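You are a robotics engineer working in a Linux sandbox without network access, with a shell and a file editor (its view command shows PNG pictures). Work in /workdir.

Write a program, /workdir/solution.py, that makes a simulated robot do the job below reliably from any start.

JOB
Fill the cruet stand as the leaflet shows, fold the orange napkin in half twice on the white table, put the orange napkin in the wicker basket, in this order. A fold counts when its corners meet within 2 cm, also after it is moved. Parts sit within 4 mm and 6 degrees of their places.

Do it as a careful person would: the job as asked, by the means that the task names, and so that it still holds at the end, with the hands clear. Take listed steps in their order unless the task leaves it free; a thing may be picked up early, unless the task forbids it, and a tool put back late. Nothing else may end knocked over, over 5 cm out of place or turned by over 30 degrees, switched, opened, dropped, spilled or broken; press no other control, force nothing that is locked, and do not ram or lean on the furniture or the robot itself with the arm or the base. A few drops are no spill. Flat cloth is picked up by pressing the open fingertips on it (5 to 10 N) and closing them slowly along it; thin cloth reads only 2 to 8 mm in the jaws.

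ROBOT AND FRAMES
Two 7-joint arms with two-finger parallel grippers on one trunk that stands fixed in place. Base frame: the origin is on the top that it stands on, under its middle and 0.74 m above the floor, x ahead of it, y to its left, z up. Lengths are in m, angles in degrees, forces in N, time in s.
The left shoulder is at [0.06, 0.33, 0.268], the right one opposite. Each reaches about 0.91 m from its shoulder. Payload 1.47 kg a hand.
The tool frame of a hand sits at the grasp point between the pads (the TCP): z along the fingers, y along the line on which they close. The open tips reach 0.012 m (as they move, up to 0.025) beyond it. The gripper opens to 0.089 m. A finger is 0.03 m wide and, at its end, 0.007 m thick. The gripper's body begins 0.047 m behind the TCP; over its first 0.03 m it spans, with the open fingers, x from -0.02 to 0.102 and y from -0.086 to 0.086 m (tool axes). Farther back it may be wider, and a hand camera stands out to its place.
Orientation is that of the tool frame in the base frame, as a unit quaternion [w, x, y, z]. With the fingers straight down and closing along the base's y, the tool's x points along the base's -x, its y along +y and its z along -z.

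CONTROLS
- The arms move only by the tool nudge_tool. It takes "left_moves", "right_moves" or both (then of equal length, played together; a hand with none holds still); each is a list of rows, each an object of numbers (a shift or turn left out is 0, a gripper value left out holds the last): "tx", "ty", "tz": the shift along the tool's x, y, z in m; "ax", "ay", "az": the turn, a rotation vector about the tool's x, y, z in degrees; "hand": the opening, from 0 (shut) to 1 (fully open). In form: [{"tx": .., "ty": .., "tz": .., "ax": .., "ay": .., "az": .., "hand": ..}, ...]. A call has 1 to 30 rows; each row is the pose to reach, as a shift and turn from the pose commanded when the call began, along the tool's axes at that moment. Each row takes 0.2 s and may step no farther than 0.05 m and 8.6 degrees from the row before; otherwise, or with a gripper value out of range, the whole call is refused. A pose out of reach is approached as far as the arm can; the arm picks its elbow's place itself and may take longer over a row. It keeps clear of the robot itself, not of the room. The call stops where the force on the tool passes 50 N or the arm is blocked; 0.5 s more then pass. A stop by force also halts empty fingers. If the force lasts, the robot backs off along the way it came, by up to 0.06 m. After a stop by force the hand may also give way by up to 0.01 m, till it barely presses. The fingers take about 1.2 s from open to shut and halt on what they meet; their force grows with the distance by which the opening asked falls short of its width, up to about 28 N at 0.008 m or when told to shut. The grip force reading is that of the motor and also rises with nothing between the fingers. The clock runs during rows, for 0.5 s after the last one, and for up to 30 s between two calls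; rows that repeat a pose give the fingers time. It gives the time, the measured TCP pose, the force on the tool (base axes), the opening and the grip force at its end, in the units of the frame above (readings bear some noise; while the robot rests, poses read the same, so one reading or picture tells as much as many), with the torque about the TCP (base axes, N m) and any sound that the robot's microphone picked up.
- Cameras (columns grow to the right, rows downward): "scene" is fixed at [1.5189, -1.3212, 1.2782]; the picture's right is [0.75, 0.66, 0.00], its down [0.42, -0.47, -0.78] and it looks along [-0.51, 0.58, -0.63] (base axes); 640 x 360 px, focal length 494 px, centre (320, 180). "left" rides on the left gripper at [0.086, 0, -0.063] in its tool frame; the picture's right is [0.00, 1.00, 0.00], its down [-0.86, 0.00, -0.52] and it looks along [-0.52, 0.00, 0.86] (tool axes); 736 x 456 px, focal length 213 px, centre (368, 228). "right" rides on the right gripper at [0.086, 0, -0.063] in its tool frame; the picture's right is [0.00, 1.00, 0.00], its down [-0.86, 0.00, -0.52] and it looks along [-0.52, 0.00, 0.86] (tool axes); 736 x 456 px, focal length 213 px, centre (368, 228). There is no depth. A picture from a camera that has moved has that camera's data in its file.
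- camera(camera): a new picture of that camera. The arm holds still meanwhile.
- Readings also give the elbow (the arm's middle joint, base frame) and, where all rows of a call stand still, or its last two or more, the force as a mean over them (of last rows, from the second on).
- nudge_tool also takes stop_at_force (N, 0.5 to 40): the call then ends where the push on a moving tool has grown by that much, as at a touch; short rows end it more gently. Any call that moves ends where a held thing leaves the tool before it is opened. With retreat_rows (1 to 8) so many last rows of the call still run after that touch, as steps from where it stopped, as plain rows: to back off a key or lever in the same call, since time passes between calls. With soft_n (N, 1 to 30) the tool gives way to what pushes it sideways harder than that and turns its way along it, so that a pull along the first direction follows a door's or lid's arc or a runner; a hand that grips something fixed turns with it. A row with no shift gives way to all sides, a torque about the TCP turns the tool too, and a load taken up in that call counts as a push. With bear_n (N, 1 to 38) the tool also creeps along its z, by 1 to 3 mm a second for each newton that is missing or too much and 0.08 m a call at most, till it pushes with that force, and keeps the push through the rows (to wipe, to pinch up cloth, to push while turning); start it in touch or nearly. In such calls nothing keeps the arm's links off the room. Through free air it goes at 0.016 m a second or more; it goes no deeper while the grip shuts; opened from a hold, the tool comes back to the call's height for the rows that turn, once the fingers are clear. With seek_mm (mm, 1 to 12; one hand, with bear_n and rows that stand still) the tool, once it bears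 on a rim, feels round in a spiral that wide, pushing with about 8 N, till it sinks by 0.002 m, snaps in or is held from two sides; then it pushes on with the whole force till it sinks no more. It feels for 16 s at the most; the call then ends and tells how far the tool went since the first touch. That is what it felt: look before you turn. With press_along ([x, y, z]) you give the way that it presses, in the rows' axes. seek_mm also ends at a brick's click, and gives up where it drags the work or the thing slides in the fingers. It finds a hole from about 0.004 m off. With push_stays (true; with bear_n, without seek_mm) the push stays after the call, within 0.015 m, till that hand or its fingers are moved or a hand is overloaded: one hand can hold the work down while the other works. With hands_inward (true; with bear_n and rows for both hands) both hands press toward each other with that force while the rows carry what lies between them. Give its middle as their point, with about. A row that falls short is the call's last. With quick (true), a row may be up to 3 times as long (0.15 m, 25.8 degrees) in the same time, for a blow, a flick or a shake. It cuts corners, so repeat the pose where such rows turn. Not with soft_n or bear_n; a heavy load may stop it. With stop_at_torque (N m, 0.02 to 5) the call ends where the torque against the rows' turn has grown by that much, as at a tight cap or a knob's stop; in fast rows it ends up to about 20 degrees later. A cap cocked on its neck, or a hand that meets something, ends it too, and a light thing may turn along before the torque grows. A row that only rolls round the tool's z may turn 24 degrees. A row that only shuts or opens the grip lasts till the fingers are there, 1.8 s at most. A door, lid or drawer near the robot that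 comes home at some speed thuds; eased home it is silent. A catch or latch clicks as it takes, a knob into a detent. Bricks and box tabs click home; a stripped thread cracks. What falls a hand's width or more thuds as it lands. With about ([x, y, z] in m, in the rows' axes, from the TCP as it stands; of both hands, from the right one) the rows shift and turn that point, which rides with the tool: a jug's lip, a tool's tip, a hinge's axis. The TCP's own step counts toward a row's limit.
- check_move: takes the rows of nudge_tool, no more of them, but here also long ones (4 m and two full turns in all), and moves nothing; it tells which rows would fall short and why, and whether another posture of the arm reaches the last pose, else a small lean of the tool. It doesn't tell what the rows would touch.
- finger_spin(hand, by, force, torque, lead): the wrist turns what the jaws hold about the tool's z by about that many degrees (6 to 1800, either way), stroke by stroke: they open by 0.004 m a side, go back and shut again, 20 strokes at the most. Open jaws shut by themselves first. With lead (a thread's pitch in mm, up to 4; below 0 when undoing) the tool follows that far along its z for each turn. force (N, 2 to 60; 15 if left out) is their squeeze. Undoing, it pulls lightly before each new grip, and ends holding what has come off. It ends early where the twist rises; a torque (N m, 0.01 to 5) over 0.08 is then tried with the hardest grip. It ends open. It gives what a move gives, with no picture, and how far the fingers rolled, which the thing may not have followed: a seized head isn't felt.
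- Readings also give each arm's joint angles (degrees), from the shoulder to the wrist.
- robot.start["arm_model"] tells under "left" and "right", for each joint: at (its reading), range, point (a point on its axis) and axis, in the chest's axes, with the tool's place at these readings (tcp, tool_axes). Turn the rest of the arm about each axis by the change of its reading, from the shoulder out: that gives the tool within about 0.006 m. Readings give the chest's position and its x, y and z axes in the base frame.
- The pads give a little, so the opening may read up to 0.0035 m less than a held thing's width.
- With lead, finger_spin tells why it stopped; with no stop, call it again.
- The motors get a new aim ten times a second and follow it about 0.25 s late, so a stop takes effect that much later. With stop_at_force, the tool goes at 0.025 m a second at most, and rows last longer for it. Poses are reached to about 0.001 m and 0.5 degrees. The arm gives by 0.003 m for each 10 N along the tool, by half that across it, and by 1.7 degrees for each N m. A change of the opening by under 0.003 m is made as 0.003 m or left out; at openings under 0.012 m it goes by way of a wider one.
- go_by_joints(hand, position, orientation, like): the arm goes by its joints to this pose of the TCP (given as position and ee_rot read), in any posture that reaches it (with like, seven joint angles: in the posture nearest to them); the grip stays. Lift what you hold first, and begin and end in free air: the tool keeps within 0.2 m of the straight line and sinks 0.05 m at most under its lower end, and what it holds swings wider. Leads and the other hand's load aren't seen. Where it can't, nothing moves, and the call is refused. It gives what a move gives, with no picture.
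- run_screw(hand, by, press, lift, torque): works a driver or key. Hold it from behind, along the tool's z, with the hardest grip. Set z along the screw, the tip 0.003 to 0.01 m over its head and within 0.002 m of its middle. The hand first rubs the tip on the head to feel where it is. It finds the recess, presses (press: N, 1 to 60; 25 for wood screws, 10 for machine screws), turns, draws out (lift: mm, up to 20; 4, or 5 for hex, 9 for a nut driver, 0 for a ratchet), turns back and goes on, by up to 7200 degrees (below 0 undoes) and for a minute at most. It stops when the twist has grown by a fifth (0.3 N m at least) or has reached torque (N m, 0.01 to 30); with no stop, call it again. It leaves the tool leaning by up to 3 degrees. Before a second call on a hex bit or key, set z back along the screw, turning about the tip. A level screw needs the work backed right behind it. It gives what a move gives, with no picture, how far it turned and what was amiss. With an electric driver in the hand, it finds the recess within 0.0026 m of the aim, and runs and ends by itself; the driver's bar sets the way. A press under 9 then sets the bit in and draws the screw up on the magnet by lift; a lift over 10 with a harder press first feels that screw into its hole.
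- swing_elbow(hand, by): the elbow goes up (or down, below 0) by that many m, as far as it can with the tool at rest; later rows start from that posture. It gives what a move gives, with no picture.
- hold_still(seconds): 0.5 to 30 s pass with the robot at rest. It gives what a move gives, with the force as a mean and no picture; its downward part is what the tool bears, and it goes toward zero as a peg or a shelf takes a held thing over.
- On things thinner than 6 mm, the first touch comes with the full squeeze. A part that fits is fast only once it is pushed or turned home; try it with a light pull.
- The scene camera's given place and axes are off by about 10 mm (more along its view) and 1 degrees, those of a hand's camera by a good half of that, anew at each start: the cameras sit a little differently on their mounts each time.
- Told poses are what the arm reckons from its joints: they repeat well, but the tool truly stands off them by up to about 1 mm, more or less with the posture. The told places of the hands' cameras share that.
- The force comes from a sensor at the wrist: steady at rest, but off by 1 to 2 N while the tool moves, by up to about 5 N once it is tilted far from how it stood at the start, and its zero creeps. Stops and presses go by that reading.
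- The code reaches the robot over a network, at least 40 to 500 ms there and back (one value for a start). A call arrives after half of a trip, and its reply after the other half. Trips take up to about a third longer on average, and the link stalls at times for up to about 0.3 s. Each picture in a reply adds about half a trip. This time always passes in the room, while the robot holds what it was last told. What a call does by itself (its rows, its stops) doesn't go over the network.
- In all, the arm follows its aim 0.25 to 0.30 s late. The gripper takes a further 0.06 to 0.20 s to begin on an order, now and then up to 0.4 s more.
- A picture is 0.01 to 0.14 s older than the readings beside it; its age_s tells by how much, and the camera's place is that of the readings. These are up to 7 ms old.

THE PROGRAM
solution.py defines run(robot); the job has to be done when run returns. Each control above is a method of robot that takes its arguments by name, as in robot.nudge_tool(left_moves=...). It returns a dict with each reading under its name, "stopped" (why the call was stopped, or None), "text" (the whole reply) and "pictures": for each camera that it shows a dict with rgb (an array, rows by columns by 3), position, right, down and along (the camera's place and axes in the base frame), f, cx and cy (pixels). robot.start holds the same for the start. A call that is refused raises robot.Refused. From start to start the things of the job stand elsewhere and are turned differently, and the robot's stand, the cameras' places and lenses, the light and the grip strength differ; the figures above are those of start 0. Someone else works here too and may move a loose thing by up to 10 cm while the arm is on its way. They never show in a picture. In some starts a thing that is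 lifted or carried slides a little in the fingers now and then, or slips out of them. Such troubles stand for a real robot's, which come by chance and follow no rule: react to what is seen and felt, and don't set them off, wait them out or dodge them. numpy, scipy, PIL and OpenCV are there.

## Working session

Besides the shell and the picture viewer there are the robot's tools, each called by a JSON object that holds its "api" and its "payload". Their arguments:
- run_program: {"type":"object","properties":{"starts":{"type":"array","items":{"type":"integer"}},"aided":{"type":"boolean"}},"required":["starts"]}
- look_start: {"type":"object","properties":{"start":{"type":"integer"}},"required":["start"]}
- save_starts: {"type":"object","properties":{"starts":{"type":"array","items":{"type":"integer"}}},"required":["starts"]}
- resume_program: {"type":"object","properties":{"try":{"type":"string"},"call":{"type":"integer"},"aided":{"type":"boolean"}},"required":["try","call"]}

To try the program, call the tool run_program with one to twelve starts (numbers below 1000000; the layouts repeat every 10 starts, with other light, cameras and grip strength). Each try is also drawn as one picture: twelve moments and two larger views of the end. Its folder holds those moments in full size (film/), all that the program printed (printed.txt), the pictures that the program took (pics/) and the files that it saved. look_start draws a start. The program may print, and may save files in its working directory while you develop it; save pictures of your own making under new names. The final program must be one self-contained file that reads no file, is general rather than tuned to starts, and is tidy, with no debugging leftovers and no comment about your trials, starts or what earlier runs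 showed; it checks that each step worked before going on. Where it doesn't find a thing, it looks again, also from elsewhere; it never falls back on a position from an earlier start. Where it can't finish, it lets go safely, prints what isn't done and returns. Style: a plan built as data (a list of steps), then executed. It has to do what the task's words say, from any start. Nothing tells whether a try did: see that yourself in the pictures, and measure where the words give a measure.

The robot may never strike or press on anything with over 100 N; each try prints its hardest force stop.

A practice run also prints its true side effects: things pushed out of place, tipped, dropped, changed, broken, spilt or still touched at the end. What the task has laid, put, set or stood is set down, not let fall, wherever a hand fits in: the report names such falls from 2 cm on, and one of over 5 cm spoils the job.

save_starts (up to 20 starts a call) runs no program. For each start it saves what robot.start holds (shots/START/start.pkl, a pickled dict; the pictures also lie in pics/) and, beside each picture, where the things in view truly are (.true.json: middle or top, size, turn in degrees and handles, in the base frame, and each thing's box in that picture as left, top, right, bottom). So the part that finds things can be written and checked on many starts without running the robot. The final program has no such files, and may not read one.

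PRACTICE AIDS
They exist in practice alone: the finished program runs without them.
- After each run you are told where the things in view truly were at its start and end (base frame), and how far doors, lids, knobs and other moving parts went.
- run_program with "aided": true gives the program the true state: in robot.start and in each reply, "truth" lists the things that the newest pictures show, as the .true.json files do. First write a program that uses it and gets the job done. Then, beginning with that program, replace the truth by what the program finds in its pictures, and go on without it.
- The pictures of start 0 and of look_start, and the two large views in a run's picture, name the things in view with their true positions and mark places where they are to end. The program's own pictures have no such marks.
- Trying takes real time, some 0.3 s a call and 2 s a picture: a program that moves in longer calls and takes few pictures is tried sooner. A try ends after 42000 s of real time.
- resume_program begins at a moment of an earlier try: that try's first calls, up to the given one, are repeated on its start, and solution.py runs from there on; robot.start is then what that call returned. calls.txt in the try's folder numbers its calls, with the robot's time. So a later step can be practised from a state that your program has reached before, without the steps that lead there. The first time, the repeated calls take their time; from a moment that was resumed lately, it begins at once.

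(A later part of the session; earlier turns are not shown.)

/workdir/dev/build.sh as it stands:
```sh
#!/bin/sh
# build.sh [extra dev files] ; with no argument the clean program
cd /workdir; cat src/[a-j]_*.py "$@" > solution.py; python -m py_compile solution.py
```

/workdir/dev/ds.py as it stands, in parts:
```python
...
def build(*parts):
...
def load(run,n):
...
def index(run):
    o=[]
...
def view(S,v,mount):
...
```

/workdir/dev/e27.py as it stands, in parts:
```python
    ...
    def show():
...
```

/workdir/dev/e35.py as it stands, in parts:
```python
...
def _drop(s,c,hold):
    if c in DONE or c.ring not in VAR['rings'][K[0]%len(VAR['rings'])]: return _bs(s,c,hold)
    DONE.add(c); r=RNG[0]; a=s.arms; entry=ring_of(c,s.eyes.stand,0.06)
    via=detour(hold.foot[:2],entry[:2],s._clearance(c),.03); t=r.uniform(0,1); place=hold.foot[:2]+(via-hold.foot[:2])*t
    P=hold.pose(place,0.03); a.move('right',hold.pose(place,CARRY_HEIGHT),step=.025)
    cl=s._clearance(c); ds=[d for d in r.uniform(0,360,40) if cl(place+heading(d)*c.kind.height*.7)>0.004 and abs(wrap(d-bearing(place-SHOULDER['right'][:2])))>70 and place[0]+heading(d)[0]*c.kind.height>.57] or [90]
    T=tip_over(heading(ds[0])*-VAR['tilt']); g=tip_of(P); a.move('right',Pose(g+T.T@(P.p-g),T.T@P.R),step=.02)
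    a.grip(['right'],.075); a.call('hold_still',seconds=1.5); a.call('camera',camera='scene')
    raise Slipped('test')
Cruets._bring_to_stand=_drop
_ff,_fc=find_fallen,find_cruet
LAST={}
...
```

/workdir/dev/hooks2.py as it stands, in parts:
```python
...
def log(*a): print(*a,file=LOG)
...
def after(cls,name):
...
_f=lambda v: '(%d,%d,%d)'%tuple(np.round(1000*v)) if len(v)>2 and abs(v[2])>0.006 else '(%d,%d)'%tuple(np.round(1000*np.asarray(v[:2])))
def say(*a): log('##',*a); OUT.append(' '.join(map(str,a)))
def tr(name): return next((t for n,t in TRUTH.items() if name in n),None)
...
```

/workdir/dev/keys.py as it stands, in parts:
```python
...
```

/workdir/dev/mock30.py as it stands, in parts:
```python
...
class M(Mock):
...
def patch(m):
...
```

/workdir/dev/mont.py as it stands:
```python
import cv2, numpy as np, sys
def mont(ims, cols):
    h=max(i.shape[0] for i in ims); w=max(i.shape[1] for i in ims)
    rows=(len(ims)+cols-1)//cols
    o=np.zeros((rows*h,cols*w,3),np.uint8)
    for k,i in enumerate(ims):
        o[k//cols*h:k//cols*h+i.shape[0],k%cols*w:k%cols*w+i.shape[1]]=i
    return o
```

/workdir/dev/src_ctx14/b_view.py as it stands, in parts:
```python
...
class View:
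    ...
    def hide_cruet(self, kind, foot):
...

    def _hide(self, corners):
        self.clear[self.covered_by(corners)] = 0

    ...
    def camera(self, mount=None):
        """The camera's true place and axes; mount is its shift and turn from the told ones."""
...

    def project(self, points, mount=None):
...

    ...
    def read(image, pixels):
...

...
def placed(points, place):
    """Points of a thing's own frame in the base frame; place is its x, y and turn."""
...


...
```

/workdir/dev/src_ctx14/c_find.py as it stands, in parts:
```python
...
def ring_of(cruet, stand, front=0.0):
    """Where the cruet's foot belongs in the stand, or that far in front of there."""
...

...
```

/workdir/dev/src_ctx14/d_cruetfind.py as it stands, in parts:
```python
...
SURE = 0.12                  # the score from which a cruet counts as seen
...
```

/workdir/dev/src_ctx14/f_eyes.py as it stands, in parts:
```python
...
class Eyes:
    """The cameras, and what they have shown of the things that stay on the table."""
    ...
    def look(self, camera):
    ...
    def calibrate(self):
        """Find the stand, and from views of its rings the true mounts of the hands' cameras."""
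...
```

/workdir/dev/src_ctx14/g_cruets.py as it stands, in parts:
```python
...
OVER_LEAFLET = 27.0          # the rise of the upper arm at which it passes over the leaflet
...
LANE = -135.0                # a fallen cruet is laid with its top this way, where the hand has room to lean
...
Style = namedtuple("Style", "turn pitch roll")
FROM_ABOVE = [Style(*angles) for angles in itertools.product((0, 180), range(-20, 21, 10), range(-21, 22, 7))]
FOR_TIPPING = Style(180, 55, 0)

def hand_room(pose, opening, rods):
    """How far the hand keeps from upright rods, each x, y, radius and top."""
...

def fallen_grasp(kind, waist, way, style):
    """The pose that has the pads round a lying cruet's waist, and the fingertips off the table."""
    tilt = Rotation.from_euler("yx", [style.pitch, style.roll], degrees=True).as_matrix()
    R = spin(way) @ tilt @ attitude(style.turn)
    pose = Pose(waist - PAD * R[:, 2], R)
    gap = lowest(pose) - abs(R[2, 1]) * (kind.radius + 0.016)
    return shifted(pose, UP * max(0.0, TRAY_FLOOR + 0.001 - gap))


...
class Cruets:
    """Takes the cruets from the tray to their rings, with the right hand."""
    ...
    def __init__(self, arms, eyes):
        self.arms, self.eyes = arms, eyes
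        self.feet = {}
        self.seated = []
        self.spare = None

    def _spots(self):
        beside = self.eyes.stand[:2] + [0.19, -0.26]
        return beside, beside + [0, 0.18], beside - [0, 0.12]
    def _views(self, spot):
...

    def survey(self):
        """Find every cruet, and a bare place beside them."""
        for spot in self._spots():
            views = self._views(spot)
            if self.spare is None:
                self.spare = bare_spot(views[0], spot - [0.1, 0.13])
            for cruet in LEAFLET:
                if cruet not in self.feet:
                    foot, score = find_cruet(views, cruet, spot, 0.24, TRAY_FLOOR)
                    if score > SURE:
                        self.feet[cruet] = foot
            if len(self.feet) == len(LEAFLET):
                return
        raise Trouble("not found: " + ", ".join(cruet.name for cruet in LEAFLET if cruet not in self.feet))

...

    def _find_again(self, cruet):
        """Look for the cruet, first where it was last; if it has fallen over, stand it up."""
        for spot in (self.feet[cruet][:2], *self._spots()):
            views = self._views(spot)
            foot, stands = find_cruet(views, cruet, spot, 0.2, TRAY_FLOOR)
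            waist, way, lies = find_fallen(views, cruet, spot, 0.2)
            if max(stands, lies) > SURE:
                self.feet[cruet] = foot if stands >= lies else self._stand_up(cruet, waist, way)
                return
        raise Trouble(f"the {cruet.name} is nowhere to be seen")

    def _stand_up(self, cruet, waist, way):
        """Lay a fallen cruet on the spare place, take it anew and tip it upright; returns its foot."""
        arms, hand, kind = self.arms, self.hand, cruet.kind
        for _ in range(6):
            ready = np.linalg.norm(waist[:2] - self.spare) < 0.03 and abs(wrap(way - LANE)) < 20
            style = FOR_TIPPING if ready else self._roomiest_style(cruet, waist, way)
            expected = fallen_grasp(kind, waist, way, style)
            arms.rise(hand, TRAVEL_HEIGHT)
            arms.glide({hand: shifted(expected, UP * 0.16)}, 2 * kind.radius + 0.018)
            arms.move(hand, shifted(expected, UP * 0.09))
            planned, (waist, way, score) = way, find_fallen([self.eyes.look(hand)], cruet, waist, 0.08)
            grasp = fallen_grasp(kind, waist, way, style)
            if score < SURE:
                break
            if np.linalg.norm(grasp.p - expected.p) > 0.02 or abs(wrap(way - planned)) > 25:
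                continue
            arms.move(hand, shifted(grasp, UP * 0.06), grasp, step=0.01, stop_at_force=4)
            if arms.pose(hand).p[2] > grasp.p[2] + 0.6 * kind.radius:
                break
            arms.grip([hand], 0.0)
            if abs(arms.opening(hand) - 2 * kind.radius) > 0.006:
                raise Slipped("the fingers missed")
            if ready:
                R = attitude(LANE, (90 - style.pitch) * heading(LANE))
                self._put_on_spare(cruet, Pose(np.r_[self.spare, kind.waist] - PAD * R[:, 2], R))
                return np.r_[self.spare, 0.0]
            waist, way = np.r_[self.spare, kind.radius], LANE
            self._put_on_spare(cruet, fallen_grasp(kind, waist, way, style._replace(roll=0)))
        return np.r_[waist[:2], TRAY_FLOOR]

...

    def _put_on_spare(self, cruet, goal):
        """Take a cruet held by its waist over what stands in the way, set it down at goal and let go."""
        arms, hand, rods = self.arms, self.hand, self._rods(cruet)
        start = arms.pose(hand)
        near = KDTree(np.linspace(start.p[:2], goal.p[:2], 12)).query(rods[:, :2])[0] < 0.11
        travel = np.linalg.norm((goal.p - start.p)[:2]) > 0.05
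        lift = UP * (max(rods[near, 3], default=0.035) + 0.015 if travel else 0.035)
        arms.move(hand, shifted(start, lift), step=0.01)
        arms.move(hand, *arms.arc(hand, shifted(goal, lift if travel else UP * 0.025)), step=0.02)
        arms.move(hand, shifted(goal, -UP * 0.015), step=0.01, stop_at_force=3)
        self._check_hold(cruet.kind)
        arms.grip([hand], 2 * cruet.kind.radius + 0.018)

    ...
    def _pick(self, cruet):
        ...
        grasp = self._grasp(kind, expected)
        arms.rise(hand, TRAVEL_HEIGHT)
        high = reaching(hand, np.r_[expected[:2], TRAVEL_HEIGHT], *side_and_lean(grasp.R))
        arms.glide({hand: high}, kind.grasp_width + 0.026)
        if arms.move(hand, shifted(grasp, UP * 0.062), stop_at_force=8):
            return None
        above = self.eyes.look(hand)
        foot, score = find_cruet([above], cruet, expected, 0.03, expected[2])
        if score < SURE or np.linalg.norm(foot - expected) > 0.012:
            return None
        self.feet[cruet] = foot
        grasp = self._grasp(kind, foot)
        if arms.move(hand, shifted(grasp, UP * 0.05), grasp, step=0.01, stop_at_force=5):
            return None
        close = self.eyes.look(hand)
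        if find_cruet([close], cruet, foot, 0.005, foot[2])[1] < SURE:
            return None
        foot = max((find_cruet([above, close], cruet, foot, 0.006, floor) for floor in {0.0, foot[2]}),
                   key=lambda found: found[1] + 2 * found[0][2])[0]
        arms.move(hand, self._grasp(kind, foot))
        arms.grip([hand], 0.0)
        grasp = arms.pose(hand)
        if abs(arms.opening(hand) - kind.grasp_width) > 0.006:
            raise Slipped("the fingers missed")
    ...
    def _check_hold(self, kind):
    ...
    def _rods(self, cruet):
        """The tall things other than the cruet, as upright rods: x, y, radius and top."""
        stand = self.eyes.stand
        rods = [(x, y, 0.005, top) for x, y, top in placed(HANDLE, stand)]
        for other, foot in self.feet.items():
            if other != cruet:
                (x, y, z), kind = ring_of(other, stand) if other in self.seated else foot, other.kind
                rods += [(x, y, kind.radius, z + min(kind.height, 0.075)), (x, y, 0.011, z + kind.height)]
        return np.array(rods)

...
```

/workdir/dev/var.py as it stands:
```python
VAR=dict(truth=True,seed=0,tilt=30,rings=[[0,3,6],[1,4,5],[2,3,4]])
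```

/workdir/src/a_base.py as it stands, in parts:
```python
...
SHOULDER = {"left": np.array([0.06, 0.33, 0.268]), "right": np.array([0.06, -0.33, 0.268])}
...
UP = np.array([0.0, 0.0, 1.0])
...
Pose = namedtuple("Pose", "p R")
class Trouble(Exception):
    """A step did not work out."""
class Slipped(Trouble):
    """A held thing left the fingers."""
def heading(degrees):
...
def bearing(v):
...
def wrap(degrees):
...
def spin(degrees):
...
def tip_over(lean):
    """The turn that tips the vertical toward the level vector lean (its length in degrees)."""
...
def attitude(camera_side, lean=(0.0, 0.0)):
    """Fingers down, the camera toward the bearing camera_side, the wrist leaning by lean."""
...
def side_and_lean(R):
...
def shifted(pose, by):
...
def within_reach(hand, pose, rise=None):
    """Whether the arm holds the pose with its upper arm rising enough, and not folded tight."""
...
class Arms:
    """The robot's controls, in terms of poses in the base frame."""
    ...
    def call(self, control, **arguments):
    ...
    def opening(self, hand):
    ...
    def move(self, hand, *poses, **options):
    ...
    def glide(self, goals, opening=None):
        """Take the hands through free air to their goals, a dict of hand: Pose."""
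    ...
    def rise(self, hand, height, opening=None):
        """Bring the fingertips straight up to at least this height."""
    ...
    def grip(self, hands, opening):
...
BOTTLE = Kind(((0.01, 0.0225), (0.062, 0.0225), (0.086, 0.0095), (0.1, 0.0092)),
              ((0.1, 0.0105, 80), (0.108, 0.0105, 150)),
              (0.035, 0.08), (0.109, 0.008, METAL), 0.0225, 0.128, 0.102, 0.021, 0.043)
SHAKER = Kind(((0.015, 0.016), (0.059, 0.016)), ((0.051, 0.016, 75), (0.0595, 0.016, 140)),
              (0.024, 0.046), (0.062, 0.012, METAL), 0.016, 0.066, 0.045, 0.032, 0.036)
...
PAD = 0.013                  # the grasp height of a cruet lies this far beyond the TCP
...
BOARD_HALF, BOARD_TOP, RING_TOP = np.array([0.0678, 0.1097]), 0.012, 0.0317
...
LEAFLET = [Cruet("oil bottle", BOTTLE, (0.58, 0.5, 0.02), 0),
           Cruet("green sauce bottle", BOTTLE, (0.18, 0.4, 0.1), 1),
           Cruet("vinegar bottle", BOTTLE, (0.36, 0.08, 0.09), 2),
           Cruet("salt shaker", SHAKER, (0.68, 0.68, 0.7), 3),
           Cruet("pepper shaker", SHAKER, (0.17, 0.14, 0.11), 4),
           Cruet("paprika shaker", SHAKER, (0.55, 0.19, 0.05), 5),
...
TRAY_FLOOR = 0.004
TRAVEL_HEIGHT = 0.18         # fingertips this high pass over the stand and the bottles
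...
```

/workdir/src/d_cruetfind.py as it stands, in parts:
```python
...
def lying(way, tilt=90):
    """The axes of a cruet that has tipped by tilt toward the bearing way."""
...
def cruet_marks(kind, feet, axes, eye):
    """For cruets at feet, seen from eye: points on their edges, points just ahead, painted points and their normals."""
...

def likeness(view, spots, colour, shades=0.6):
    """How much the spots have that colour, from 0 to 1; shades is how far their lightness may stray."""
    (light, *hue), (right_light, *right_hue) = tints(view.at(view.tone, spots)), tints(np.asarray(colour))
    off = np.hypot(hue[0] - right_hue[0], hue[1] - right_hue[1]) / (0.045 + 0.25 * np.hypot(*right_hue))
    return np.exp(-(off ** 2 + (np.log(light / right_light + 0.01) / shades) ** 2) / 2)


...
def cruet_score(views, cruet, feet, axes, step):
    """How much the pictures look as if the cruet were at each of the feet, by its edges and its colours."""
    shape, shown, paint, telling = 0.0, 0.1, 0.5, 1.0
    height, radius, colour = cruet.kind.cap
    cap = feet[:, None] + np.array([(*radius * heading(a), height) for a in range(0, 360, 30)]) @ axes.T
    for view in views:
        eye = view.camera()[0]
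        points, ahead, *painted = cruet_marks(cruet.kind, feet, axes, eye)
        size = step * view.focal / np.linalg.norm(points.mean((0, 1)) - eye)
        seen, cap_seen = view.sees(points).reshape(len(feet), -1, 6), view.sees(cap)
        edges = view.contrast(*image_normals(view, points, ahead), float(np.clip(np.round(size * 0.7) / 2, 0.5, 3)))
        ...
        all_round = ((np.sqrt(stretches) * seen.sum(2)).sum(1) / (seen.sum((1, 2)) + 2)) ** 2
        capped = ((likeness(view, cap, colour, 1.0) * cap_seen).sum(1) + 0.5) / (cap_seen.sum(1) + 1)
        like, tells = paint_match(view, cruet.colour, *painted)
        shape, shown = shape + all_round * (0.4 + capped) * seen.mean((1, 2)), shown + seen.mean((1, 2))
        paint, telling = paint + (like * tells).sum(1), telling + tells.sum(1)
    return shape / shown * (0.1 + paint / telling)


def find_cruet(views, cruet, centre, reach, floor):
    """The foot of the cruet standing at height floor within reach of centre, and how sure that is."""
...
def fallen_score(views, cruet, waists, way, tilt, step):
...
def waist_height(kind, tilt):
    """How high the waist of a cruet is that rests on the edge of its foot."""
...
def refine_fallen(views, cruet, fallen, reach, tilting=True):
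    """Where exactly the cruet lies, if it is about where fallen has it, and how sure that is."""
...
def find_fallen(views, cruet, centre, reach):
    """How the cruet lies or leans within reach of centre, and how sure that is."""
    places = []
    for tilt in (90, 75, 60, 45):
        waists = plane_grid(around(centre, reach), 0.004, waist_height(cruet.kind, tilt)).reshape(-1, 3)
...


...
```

```bash
cd /workdir/dev && cat > t22.py <<'EOF'
from ds import *
import time,os
S=build('a_base','b_view','c_find','d_cruetfind')
np.set_printoptions(precision=3,suppress=True)
def T_(T,c): return next((x for k,x in T.items() if c.name in k),None)
def show_(c,t,f,sc):
    mid=f.waist+S.lying(f.way,f.tilt)[:,2]*(c.kind.height/2-c.kind.waist)
    return '%.2f %s way %d tilt %d'%(sc,(1000*(mid-t['centre'])).round(),f.way,f.tilt)
cases=[('030_start1','green',(24,25),None),('030_start3','tooth',(36,37),None),('030_start5','pepper',(32,33),None),('046_start0','oil',(14,15),16),('046_start1','green',(18,19),20),('046_start2','vinegar',(27,28),29),('046_start8','pepper',(42,43),44),('046_start8','pepper',(48,49),None)]
for run in('046_start0','046_start3','046_start4','046_start8'):
    ix=[(n,t) for n,c,t in index(run) if '_find_again' in t]
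    cases+=[(run,t.split(':')[1].split('/')[0],(n,n+1),None) for n,t in ix[::2]][:3]
for run,name,ns,close in dict.fromkeys((r,n[:3],a,None if (r,a) not in[(x[0],x[2]) for x in cases[:7]] else [x[3] for x in cases[:7] if (x[0],x[2])==(r,a)][0]) for r,n,a,_ in cases):
    vs=[load(run,n) for n in ns]; V=[view(S,v,v['mount']) for v in vs]; T={**vs[0]['T'],**vs[1]['T']}
    c=[c for c in S.LEAFLET if c.name.startswith(name)][0]; t=T_(T,c)
    for o in S.LEAFLET:
        x=T_(T,o)
        if o!=c and x and x['tilt']<5:
            for v in V: v.hide_cruet(o.kind,np.array(x['centre'])-[0,0,o.kind.height/2])
    spot=np.array(t['centre'][:2])+[.02,.03]
    t0=time.time(); f,u=S.find_cruet(V,c,spot,.2,.004); t1=time.time(); fa,l=S.find_fallen(V,c,spot,.2)
    print(run,c.name[:6],t['tilt'],t['yaw'],'| up %.2f'%u,(1000*(f-t['centre'])[:2]).round(),'| ly',show_(c,t,fa,l),'%.0fs'%(time.time()-t1),end='')
    if close:
        v=load(run,close); C=view(S,v,v['mount']); print(' | joint',show_(c,t,*S.refine_fallen(V+[C],c,fa,.012)),' | alone',show_(c,t,*S.refine_fallen([C],c,fa,.012,False)),end='')
    print()
EOF
python t22.py
```

```text
030_start1 green  90 -6.0 | up 0.15 [  2. -26.] | ly 0.19 [ 5. -2.  4.] way 87 tilt 88 5s
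030_start3 toothp 90 169.0 | up 0.09 [ -0. -16.] | ly 0.36 [1. 0. 2.] way -99 tilt 90 4s
030_start5 pepper 90 -3.0 | up 0.16 [-90. 172.] | ly 0.21 [ 6. 18. 18.] way -92 tilt 35 5s
046_start0 oil bo 90 170.0 | up 0.10 [-11. -43.] | ly 0.28 [ 0. -2.  3.] way 79 tilt 90 5s | joint 0.23 [ 0. -2.  3.] way 79 tilt 90  | alone 0.19 [-0. -0.  3.] way 80 tilt 90
046_start1 green  54 75.0 | up 0.10 [ -0. -36.] | ly 0.22 [ 1. -2. -0.] way -88 tilt 53 5s | joint 0.19 [ 1. -2. -0.] way -89 tilt 53  | alone 0.12 [ 0. -2. -0.] way -89 tilt 53
046_start2 vinega 66 14.0 | up 0.12 [-37.  38.] | ly 0.22 [-0. -1.  1.] way 91 tilt 67 5s | joint 0.19 [-0. -1.  1.] way 91 tilt 67  | alone 0.15 [-0. -2.  1.] way 88 tilt 67
046_start8 pepper 90 8.0 | up 0.16 [-87. -86.] | ly 0.30 [-146.  176.   16.] way -60 tilt 47 5s | joint 0.33 [-146.  176.   16.] way -63 tilt 46  | alone 0.00 [-166.  155.   16.] way -78 tilt 47
046_start8 pepper 0 -144.0 | up 0.39 [-0.  1.] | ly 0.14 [-12. 141.   4.] way -84 tilt 42 5s
046_start0 oil bo 90 -44.0 | up 0.07 [ -4. 163.] | ly 0.25 [19. 23.  3.] way 52 tilt 90 5s
046_start0 oil bo 0 54.0 | up 0.15 [-10.  -7.] | ly 0.12 [  8. -38. -18.] way -58 tilt 68 5s
046_start3 oil bo 0 85.0 | up 0.27 [ 0. -1.] | ly 0.12 [153. 222.  -1.] way -79 tilt 36 5s
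046_start3 salt s 0 96.0 | up 0.36 [ 0. -1.] | ly 0.28 [-52.  96.   1.] way -73 tilt 40 5s
046_start3 toothp 0 38.0 | up 0.21 [-0.  0.] | ly 0.09 [-7. -9. -3.] way -106 tilt 56 5s
046_start4 green  0 94.0 | up 0.18 [-0.  1.] | ly 0.11 [ 11. -13.   4.] way -39 tilt 33 5s
046_start4 green  0 90.0 | up 0.17 [1. 1.] | ly 0.11 [ 12. -12.   4.] way -34 tilt 32 5s
046_start4 pepper 0 88.0 | up 0.33 [-1. -1.] | ly 0.23 [3. 9. 2.] way -115 tilt 27 5s
046_start8 vinega 0 99.0 | up 0.28 [-1.  0.] | ly 0.14 [-37.  81.  -1.] way -45 tilt 36 5s
046_start8 salt s 0 98.0 | up 0.36 [-1. -2.] | ly 0.26 [-65.  99.   1.] way -69 tilt 37 5s
```

```bash
cd /workdir && python - <<'EOF'
p='src/b_view.py'; s=open(p).read()
s=s.replace('''    def _hide(self, corners):''','''    def hide_stand(self, place):
        corners = itertools.product((-1, 1), (-1, 1), (0, 1))
        self._hide(placed(np.array(list(corners)) * [*BOARD_HALF, RING_TOP], place))

    def _hide(self, corners):''')
open(p,'w').write(s)
p='dev/t22.py'; s=open(p).read()
s=s.replace("    spot=np","    st=T['cruet stand']\n    if c.kind is not S.SHAKER: continue\n    for v in V: v.hide_stand(np.r_[st['centre'][:2],st['yaw']-90])\n    spot=np")
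s=s.replace("    print()\n","""    print()
    if t['tilt']>45:
        for v in V:
            im=show(v,3); ax=S.lying(fa.way,fa.tilt); P=S.cruet_marks(c.kind,(fa.waist-c.kind.waist*ax[:,2])[None],ax,v.camera()[0])[0][0]
            im[cv2.resize(v.clear,None,fx=3,fy=3)<.5,0]=200
            for u in v.project(P)*3+1: cv2.circle(im,tuple(int(a) for a in u),1,(0,255,0),-1)
            x,y=(v.project(np.array(t['centre']))*3).astype(int); IM.append(cv2.getRectSubPix(im,(330,330),(int(x),int(y))))
cv2.imwrite('/tmp/a.png',np.hstack(IM))
""").replace("cases=[","IM=[]\ncases=[",1)
open('dev/t28.py','w').write(s)
EOF
cd dev; python t28.py
```

```text
030_start5 pepper 90 -3.0 | up 0.16 [-90. 172.] | ly 0.21 [ 6. 18. 18.] way -92 tilt 35 4s
046_start8 pepper 90 8.0 | up 0.16 [-87. -86.] | ly 0.20 [-0. -0. -2.] way -84 tilt 90 5s | joint 0.17 [-0. -0. -2.] way -84 tilt 90  | alone 0.14 [-0.  6. -2.] way -86 tilt 90
046_start8 pepper 0 -144.0 | up 0.39 [-0.  1.] | ly 0.14 [-12. 141.   4.] way -84 tilt 42 4s
046_start3 salt s 0 96.0 | up 0.36 [ 0. -1.] | ly 0.16 [-19. 139.   1.] way -58 tilt 37 4s
046_start4 pepper 0 88.0 | up 0.33 [-1. -1.] | ly 0.23 [3. 9. 2.] way -115 tilt 27 4s
046_start8 salt s 0 98.0 | up 0.36 [-1. -2.] | ly 0.09 [ 72.  83. -18.] way -173 tilt 87 4s
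```

View /tmp/a.png

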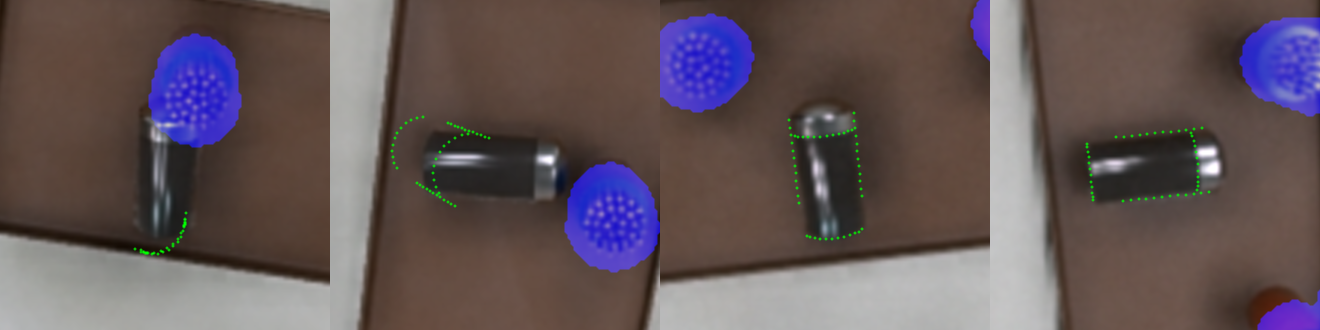

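```bash
cd /workdir && python - <<'EOF'
p='src/d_cruetfind.py'; s=open(p).read()
s=s.replace('''def likeness(view, spots, colour, shades=0.6):
    """How much the spots have that colour, from 0 to 1; shades is how far their lightness may stray."""''','''def likeness(view, spots, colour):
    """How much the spots have that colour, from 0 to 1."""''').replace('/ shades)','/ 0.6)').replace('likeness(view, cap, colour, 1.0)','likeness(view, cap, colour)')
s=s.replace('for tilt in (90, 75, 60, 45):','for tilt in (90, 75, 60, 45) if cruet.kind is BOTTLE else (90, 75):')
s=s.replace('(0.4 + capped)','(0.4 + 1.1 * capped)')
open(p,'w').write(s)
p='src/a_base.py'; s=open(p).read()
s=s.replace("(0.17, 0.14, 0.11)","(0.18, 0.16, 0.14)")
open(p,'w').write(s)
p='dev/t22.py'; s=open(p).read()
s=s.replace("    spot=np","    st=T['cruet stand']\n    if c.kind is S.SHAKER:\n        for v in V: v.hide_stand(np.r_[st['centre'][:2],st['yaw']-90])\n    spot=np")
open(p,'w').write(s)
EOF
cd dev; (python t26.py new | grep -v "^close\|^0" > /tmp/new.txt &); python t22.py; sleep 15; cat /tmp/new.txt
```

```text
030_start1 green  90 -6.0 | up 0.16 [  2. -26.] | ly 0.19 [ 5. -2.  4.] way 87 tilt 88 5s
030_start3 toothp 90 169.0 | up 0.09 [ -0. -15.] | ly 0.36 [1. 1. 2.] way -97 tilt 90 3s
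030_start5 pepper 90 -3.0 | up 0.20 [-87. 167.] | ly 0.22 [ 1. -0.  2.] way -98 tilt 96 3s
046_start0 oil bo 90 170.0 | up 0.10 [-11. -43.] | ly 0.28 [ 0. -2.  4.] way 79 tilt 88 5s | joint 0.23 [ 0. -2.  3.] way 79 tilt 90  | alone 0.19 [2. 1. 4.] way 80 tilt 88
046_start1 green  54 75.0 | up 0.09 [ -0. -36.] | ly 0.23 [ 1. -2. -0.] way -88 tilt 53 5s | joint 0.20 [ 1. -2. -0.] way -89 tilt 53  | alone 0.13 [ 0. -2. -0.] way -89 tilt 53
046_start2 vinega 66 14.0 | up 0.13 [-37.  38.] | ly 0.23 [ 0. -0.  0.] way 92 tilt 68 5s | joint 0.20 [-0. -1.  1.] way 91 tilt 67  | alone 0.14 [ 3. -2.  0.] way 82 tilt 68
046_start8 pepper 90 8.0 | up 0.16 [-87. -86.] | ly 0.25 [-0.  1. -0.] way -84 tilt 92 3s | joint 0.21 [-0.  1.  1.] way -84 tilt 95  | alone 0.14 [-2.  3. -0.] way -92 tilt 92
046_start8 pepper 0 -144.0 | up 0.41 [-0.  1.] | ly 0.13 [-164. -114.   -1.] way -3 tilt 60 3s
046_start0 oil bo 90 -44.0 | up 0.07 [ -4. 163.] | ly 0.22 [18. 22.  3.] way 51 tilt 91 5s
046_start0 oil bo 0 54.0 | up 0.14 [-0. -2.] | ly 0.13 [  5. -48. -11.] way -65 tilt 60 5s
046_start3 oil bo 0 85.0 | up 0.26 [-0. -1.] | ly 0.12 [153. 209.  -1.] way -75 tilt 35 5s
046_start3 salt s 0 96.0 | up 0.35 [-0. -1.] | ly 0.14 [136. 134.  -4.] way -154 tilt 57 3s
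046_start3 toothp 0 38.0 | up 0.22 [-0.  0.] | ly 0.09 [-7. -9. -4.] way -106 tilt 57 3s
046_start4 green  0 94.0 | up 0.18 [-0.  1.] | ly 0.10 [ 10. -13.   4.] way -39 tilt 32 5s
046_start4 green  0 90.0 | up 0.17 [1. 1.] | ly 0.09 [ 12. -12.   4.] way -34 tilt 32 5s
046_start4 pepper 0 88.0 | up 0.31 [-2. -1.] | ly 0.19 [13. 22. -5.] way -134 tilt 61 3s
046_start8 vinega 0 99.0 | up 0.28 [-1. -0.] | ly 0.13 [-37.  81.  -1.] way -44 tilt 36 5s
046_start8 salt s 0 98.0 | up 0.35 [-1. -2.] | ly 0.09 [ 72.  82. -17.] way -172 tilt 86 3s
hover green 20 true [0.14 0.15 0.2 ] err [0.7 1.9 4.3] false [0.03 0.05] 0.00
hover oil b 22 true [0.21 0.26 0.28] err [0.8 1.6 3.1] false [0.03 0.04] 0.00
hover papri 21 true [0.25 0.27 0.39] err [1.3 1.9 3. ] false [0.02 0.08] 0.00
hover peppe 22 true [0.17 0.18 0.3 ] err [1.5 2.6 3.1] false [0.03 0.11] 0.00
hover salt  19 true [0.39 0.45 0.52] err [1.  2.4 2.7] false [0.01 0.12] 0.00
hover tooth 17 true [0.23 0.25 0.29] err [1.3 2.2 2.2] false [0.02 0.04] 0.00
hover vineg 18 true [0.23 0.24 0.26] err [0.7 1.6 2.4] false [0.03 0.05] 0.00
leave green 16 true [0.2  0.21 0.26] err [0.9 2.  2.4]
leave oil b 18 true [0.23 0.24 0.27] err [0.6 2.  2.2]
leave papri 15 true [0.23 0.23 0.26] err [1.4 2.5 3.9]
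leave peppe 14 true [0.25 0.25 0.28] err [1.2 1.9 2. ]
leave salt  16 true [0.3  0.31 0.34] err [1.4 2.1 5. ]
leave tooth 14 true [0.28 0.3  0.34] err [0.9 1.6 1.8]
leave vineg 16 true [0.21 0.26 0.28] err [0.7 1.3 2. ]
survey green 18 true [0.19 0.19 0.21] err [1.4 2.4 3.6] false [0.12 0.13] 0.67
survey oil b 18 true [0.34 0.34 0.38] err [1.2 2.1 2.2] false [0.1  0.12] 0.34
survey papri 18 true [0.38 0.4  0.43] err [1.6 2.7 3.2] false [0.19 0.32] 0.68
survey peppe 18 true [0.21 0.21 0.27] err [2.  3.9 5.5] false [0.27 0.31] 1.42
survey salt  18 true [0.39 0.44 0.49] err [1.4 2.2 2.9] false [0.17 0.24] 0.60
survey tooth 18 true [0.18 0.19 0.22] err [1.  1.6 1.9] false [0.07 0.13] 0.69
survey vineg 18 true [0.23 0.23 0.31] err [1.1 2.5 3.1] false [0.1  0.18] 0.66
```

```bash
cd /workdir && python - <<'EOF'
p='src/g_cruets.py'; s=open(p).read()
def rep(a,b):
    global s
    assert a in s,a; s=s.replace(a,b)
rep('''FROM_ABOVE = [Style(*angles) for angles in itertools.product((0, 180), range(-20, 21, 10), range(-21, 22, 7))]
FOR_TIPPING = Style(180, 55, 0)''','''STYLES = [Style(turn, pitch, roll) for turn, most in ((0, 20), (180, 50))
          for pitch in range(-20, most + 1, 10) for roll in range(-21, 22, 7)]
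FOR_TIPPING = Style(180, 55, 0)''')
rep('''def fallen_grasp(kind, waist, way, style):
    """The pose that has the pads round a lying cruet's waist, and the fingertips off the table."""
    tilt = Rotation.from_euler("yx", [style.pitch, style.roll], degrees=True).as_matrix()
    R = spin(way) @ tilt @ attitude(style.turn)
    pose = Pose(waist - PAD * R[:, 2], R)''','''def fallen_grasp(kind, fallen, style):
    """The pose that has the pads round a fallen cruet's waist, and the fingertips off the table."""
    angles = style.pitch, style.roll, fallen.tilt - 90
    R = spin(fallen.way) @ Rotation.from_euler("yxy", angles, degrees=True).as_matrix() @ attitude(style.turn)
    pose = Pose(fallen.waist - PAD * R[:, 2], R)''')
rep('''        self.spare = None

''','''        self.spare = None
        self.empty_places = []

''')
rep('''            for cruet in LEAFLET:
                if cruet not in self.feet:
                    foot, score = find_cruet(views, cruet, spot, 0.24, TRAY_FLOOR)
                    if score > SURE:
                        self.feet[cruet] = foot
''','''            self._hide_known(views)
            missing = [cruet for cruet in LEAFLET if cruet not in self.feet]
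            for cruet in sorted(missing, key=lambda cruet: -find_cruet(views, cruet, spot, 0.24, TRAY_FLOOR)[1]):
                foot, score = find_cruet(views, cruet, spot, 0.24, TRAY_FLOOR)
                if score > SURE:
                    self.feet[cruet] = foot
                    self._hide_known(views)
''')
rep('''    def survey(self):
        """Find every cruet, and a bare place beside them."""''','''    def _foot(self, cruet):
        return ring_of(cruet, self.eyes.stand) if cruet in self.seated else self.feet[cruet]

    def _hide_known(self, views, but=None):
        """Mask the cruets whose places are known, so that none is taken for another."""
        for view, cruet in itertools.product(views, self.feet):
            if cruet != but:
                view.hide_cruet(cruet.kind, self._foot(cruet))

    def survey(self):
        """Find every cruet, the plainest first, and a bare place beside them."""''')
a=s.index('    def _find_again'); b=s.index('    def _put_on_spare')
s=s[:a]+'''    def _find_again(self, cruet):
        """Look for the cruet, first where it was last; if it has fallen over, stand it up."""
        spots = self.feet[cruet][:2], *self._spots()
        for thorough, spot in itertools.product((False, True), spots):
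            views = self._views(spot)
            self._hide_known(views, but=cruet)
            if cruet.kind is SHAKER and not thorough:     # the metal rings look much like a shaker's cap
                for view in views:
                    view.hide_stand(self.eyes.stand)
            foot, stands = find_cruet(views, cruet, spot, 0.2, TRAY_FLOOR)
            fallen, lies = find_fallen(views, cruet, spot, 0.2)
            doubtful = any(np.linalg.norm(foot - place) < 0.015 for place in self.empty_places)
            if lies > max(1.2 * SURE, stands * (0.6 if doubtful else 1.0)):
                return self._stand_up(cruet, fallen, views)
            if stands > SURE:
                self.feet[cruet] = foot
                return
        raise Trouble(f"the {cruet.name} is nowhere to be seen")

    def _stand_up(self, cruet, fallen, views):
        """Lay a fallen cruet on the spare place, take it anew and tip it upright."""
        kind = cruet.kind
        laid = Fallen(np.r_[self.spare, kind.radius], LANE, 90)
        if np.linalg.norm(fallen.waist - laid.waist) > 0.04 or abs(wrap(fallen.way - LANE)) > 20:
            style = self._roomiest_style(cruet, fallen)
            self._take_fallen(cruet, fallen, style, views)
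            self._put_on_spare(cruet, fallen_grasp(kind, laid, style._replace(roll=0)))
            fallen, views = laid, []
        self._take_fallen(cruet, fallen, FOR_TIPPING, views)
        R = attitude(LANE, (90 - FOR_TIPPING.pitch) * heading(LANE))
        self._put_on_spare(cruet, Pose(np.r_[self.spare, kind.waist] - PAD * R[:, 2], R))
        self.feet[cruet] = np.r_[self.spare, 0.0]

    def _roomiest_style(self, cruet, fallen):
        rods, outward = self._rods(cruet), bearing(fallen.waist - SHOULDER[self.hand])

        def merit(style):
            grasp = fallen_grasp(cruet.kind, fallen, style)
            lean = np.linalg.norm(side_and_lean(grasp.R)[1])
            if lean > 32 or abs(wrap(fallen.way + style.turn - outward)) > 165 or not all(
                    within_reach(self.hand, shifted(grasp, UP * up), OVER_LEAFLET - 3) for up in (0, 0.16)):
                return -np.inf
            room = hand_room(grasp, 2 * cruet.kind.radius + 0.018, rods)
            return min(room, 0.012) - 1e-4 * (lean + abs(style.roll))

        style = max(STYLES, key=merit)
        if merit(style) < -0.012:
            raise Trouble(f"the {cruet.name} has fallen where the hand cannot get at it")
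        return style

    def _take_fallen(self, cruet, fallen, style, views):
        """Look closely at a fallen cruet, which the views have shown, and grasp it by its waist."""
        arms, hand, kind = self.arms, self.hand, cruet.kind
        expected = fallen_grasp(kind, fallen, style)
        arms.rise(hand, TRAVEL_HEIGHT)
        arms.glide({hand: shifted(expected, UP * 0.16)}, 2 * kind.radius + 0.018)
        arms.move(hand, shifted(expected, UP * 0.09), stop_at_force=8)
        close = self.eyes.look(hand)
        fallen, _ = refine_fallen([*views, close], cruet, fallen, 0.012 if views else 0.028, tilting=bool(views))
        if fallen_score([close], cruet, fallen.waist[None], fallen.way, fallen.tilt, 0.001)[0] < 0.6 * SURE:
            raise Slipped("it lies elsewhere")
        grasp = fallen_grasp(kind, fallen, style)
        arms.move(hand, shifted(grasp, UP * 0.06), grasp, step=0.01, stop_at_force=4)
        if arms.pose(hand).p[2] > grasp.p[2] + 0.6 * kind.radius:
            raise Slipped("the fingers did not get round it")
        arms.grip([hand], 0.0)
        if abs(arms.opening(hand) - 2 * kind.radius) > 0.006:
            raise Slipped("the fingers missed")

'''+s[b:]
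rep('''        if score < SURE or np.linalg.norm(foot - expected) > 0.012:
            return None''','''        if score < 0.8 * SURE or np.linalg.norm(foot - expected) > 0.012:
            self.empty_places.append(expected)
            return None''')
rep("if find_cruet([close], cruet, foot, 0.005, foot[2])[1] < SURE:","if find_cruet([close], cruet, foot, 0.005, foot[2])[1] < 0.8 * SURE:")
rep('''        for other, foot in self.feet.items():
            if other != cruet:
                (x, y, z), kind = ring_of(other, stand) if other in self.seated else foot, other.kind''','''        for other in self.feet:
            if other != cruet:
                (x, y, z), kind = self._foot(other), other.kind''')
rep('''        arms.move(hand, shifted(start, lift), step=0.01)
''','''        arms.move(hand, shifted(start, lift), step=0.01)
        self._check_hold(cruet.kind)
''')
open(p,'w').write(s)
p='dev/e35.py'; s=open(p).read()
a=s.index('_ff,_fc='); b=s.index('K=[0]')
s=s[:a]+'''def _err(c,f): t=tr(c.name); return _f(f.waist+lying(f.way,f.tilt)[:,2]*(c.kind.height/2-c.kind.waist)-t['centre'])
_ff=find_fallen
def find_fallen(views,c,centre,reach):
    f,sc=_ff(views,c,centre,reach); t=tr(c.name); log('## fallen',c.name,t['centre'],t['tilt'],_err(c,f),round(f.way),round(f.tilt),round(sc,2)); return f,sc
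@after(Cruets,'_roomiest_style')
def _(s,r,c,f): t=tr(c.name); say(c.name[:5],'lies',t['tilt'],round(f.tilt),_err(c,f),tuple(r) if not isinstance(r,Trouble) else r)
@after(Cruets,'_stand_up')
def _(s,r,c,*a): s.arms.call('camera',camera='scene'); t=tr(c.name); say('up:',t['tilt'],r if isinstance(r,Trouble) else _f(s.feet[c][:2]-t['centre'][:2]),'|')
'''+s[b:]
s=s.replace("T=tip_over(heading(ds[0])*-VAR['tilt'])","T=tip_over(heading(ds[0])*-(VAR['tilt'] if c.kind is BOTTLE else 44))")
open(p,'w').write(s)
EOF
cat dev/mock31.py | head -40; cat dev/v.sh
```

```text
exec(open('/workdir/dev/mock30.py').read().split("for k in [int(a)")[0])
for k in [int(a) for a in sys.argv[1:]] or range(10):
    m=M(k); patch(m); S.bare_spot=lambda v,near:near; arms=S.Arms(m); eyes=S.Eyes(arms); eyes.calibrate(); C=S.Cruets(arms,eyes); C.survey(); rng=np.random.default_rng(k); out=[]; m.near={}
    S.find_fallen=lambda v,c,w,r:(w,WAY[0] if np.linalg.norm(w[:2]-C.spare)>.001 else S.LANE,1)
    for c in S.LEAFLET:
        S.Arms.opening=lambda s,h:2*c.kind.radius
        WAY=[rng.uniform(-180,180)]; w=np.r_[C.feet[c][:2]+rng.uniform(-.02,.02,2),c.kind.radius+.002]
        try: out.append((round(WAY[0]),tuple(C._roomiest_style(c,w,WAY[0])))); C._stand_up(c,w,WAY[0])
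        except S.Trouble as e: out.append(str(e))
        C.seated.append(c)
    print(k,out,m.near)
#!/bin/sh
# v.sh experiment 'dict(...)'
cd /workdir; echo "VAR=$2" > dev/var.py; dev/build.sh dev/hooks2.py dev/keys.py dev/var.py dev/$1.py
```

```bash
cd /workdir && cat > dev/mock31.py <<'EOF'
exec(open('/workdir/dev/mock30.py').read().split("for k in [int(a)")[0])
for k in [int(a) for a in sys.argv[1:]] or range(10):
    m=M(k); patch(m); S.bare_spot=lambda v,near:near; S.Cruets._hide_known=lambda *a,**k:None; arms=S.Arms(m); eyes=S.Eyes(arms); eyes.calibrate(); C=S.Cruets(arms,eyes); C.survey(); rng=np.random.default_rng(k); out=[]; m.near={}
    S.refine_fallen=lambda v,c,f,*a,**k:(f,1); S.fallen_score=lambda *a:[1]
    for c in S.LEAFLET:
        S.Arms.opening=lambda s,h:2*c.kind.radius
        way=rng.uniform(-180,180); tilt=rng.choice([90,55,68]) if c.kind is S.BOTTLE else 90
        f=S.Fallen(np.r_[C.feet[c][:2]+rng.uniform(-.02,.02,2),S.waist_height(c.kind,tilt)],way,tilt)
        try: st=tuple(C._roomiest_style(c,f)); C._stand_up(c,f,[])
        except S.Trouble as e: out.append((c.name[:4],round(way),int(tilt),str(e)[-40:]))
        C.seated.append(c)
    print(k,out,m.near)
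EOF
dev/build.sh && python dev/mock31.py 2>&1 | tail -12 | cut -c1-400
```

```text
    m=M(k); patch(m); S.bare_spot=lambda v,near:near; S.Cruets._hide_known=lambda *a,**k:None; arms=S.Arms(m); eyes=S.Eyes(arms); eyes.calibrate(); C=S.Cruets(arms,eyes); C.survey(); rng=np.random.default_rng(k); out=[]; m.near={}
                                                                                                                                  ~~~~~~~~~~~~~~^^
  File "/workdir/solution.py", line 845, in calibrate
    arms.follow([{hand: Pose(np.r_[arms.pose(hand).p[:2], 0.36], arms.pose(hand).R) for hand in HANDS}])
    ~~~~~~~~~~~^^^^^^^^^^^^^^^^^^^^^^^^^^^^^^^^^^^^^^^^^^^^^^^^^^^^^^^^^^^^^^^^^^^^^^^^^^^^^^^^^^^^^^^^^
  File "/workdir/solution.py", line 193, in follow
    stopped = self.call("nudge_tool", **moves, **options)["stopped"]
              ~~~~~~~~~^^^^^^^^^^^^^^^^^^^^^^^^^^^^^^^^^^
  File "/workdir/solution.py", line 148, in call
    reply = getattr(self.robot, control)(**arguments)
  File "<string>", line 11, in nudge_tool
AttributeError: module 'solution' has no attribute 'TAG'
```

```bash
cd /workdir && dev/build.sh dev/hooks2.py && python dev/mock31.py 2>&1 | tail -12 | cut -c1-330
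```

```text
0 [] {}
1 [] {}
2 [] {}
3 [] {}
4 [] {}
5 [] {}
6 [] {}
7 [] {'_stand_up/_take_fallen/nudge_tool r-stand': 7}
8 [] {}
9 [] {}
```

```bash
cd /workdir && dev/v.sh e35 "dict(seed=0,tilt=32,rings=[[0,3,6],[1,4,5],[2,3,4]])"
```

```text
(no output)
```

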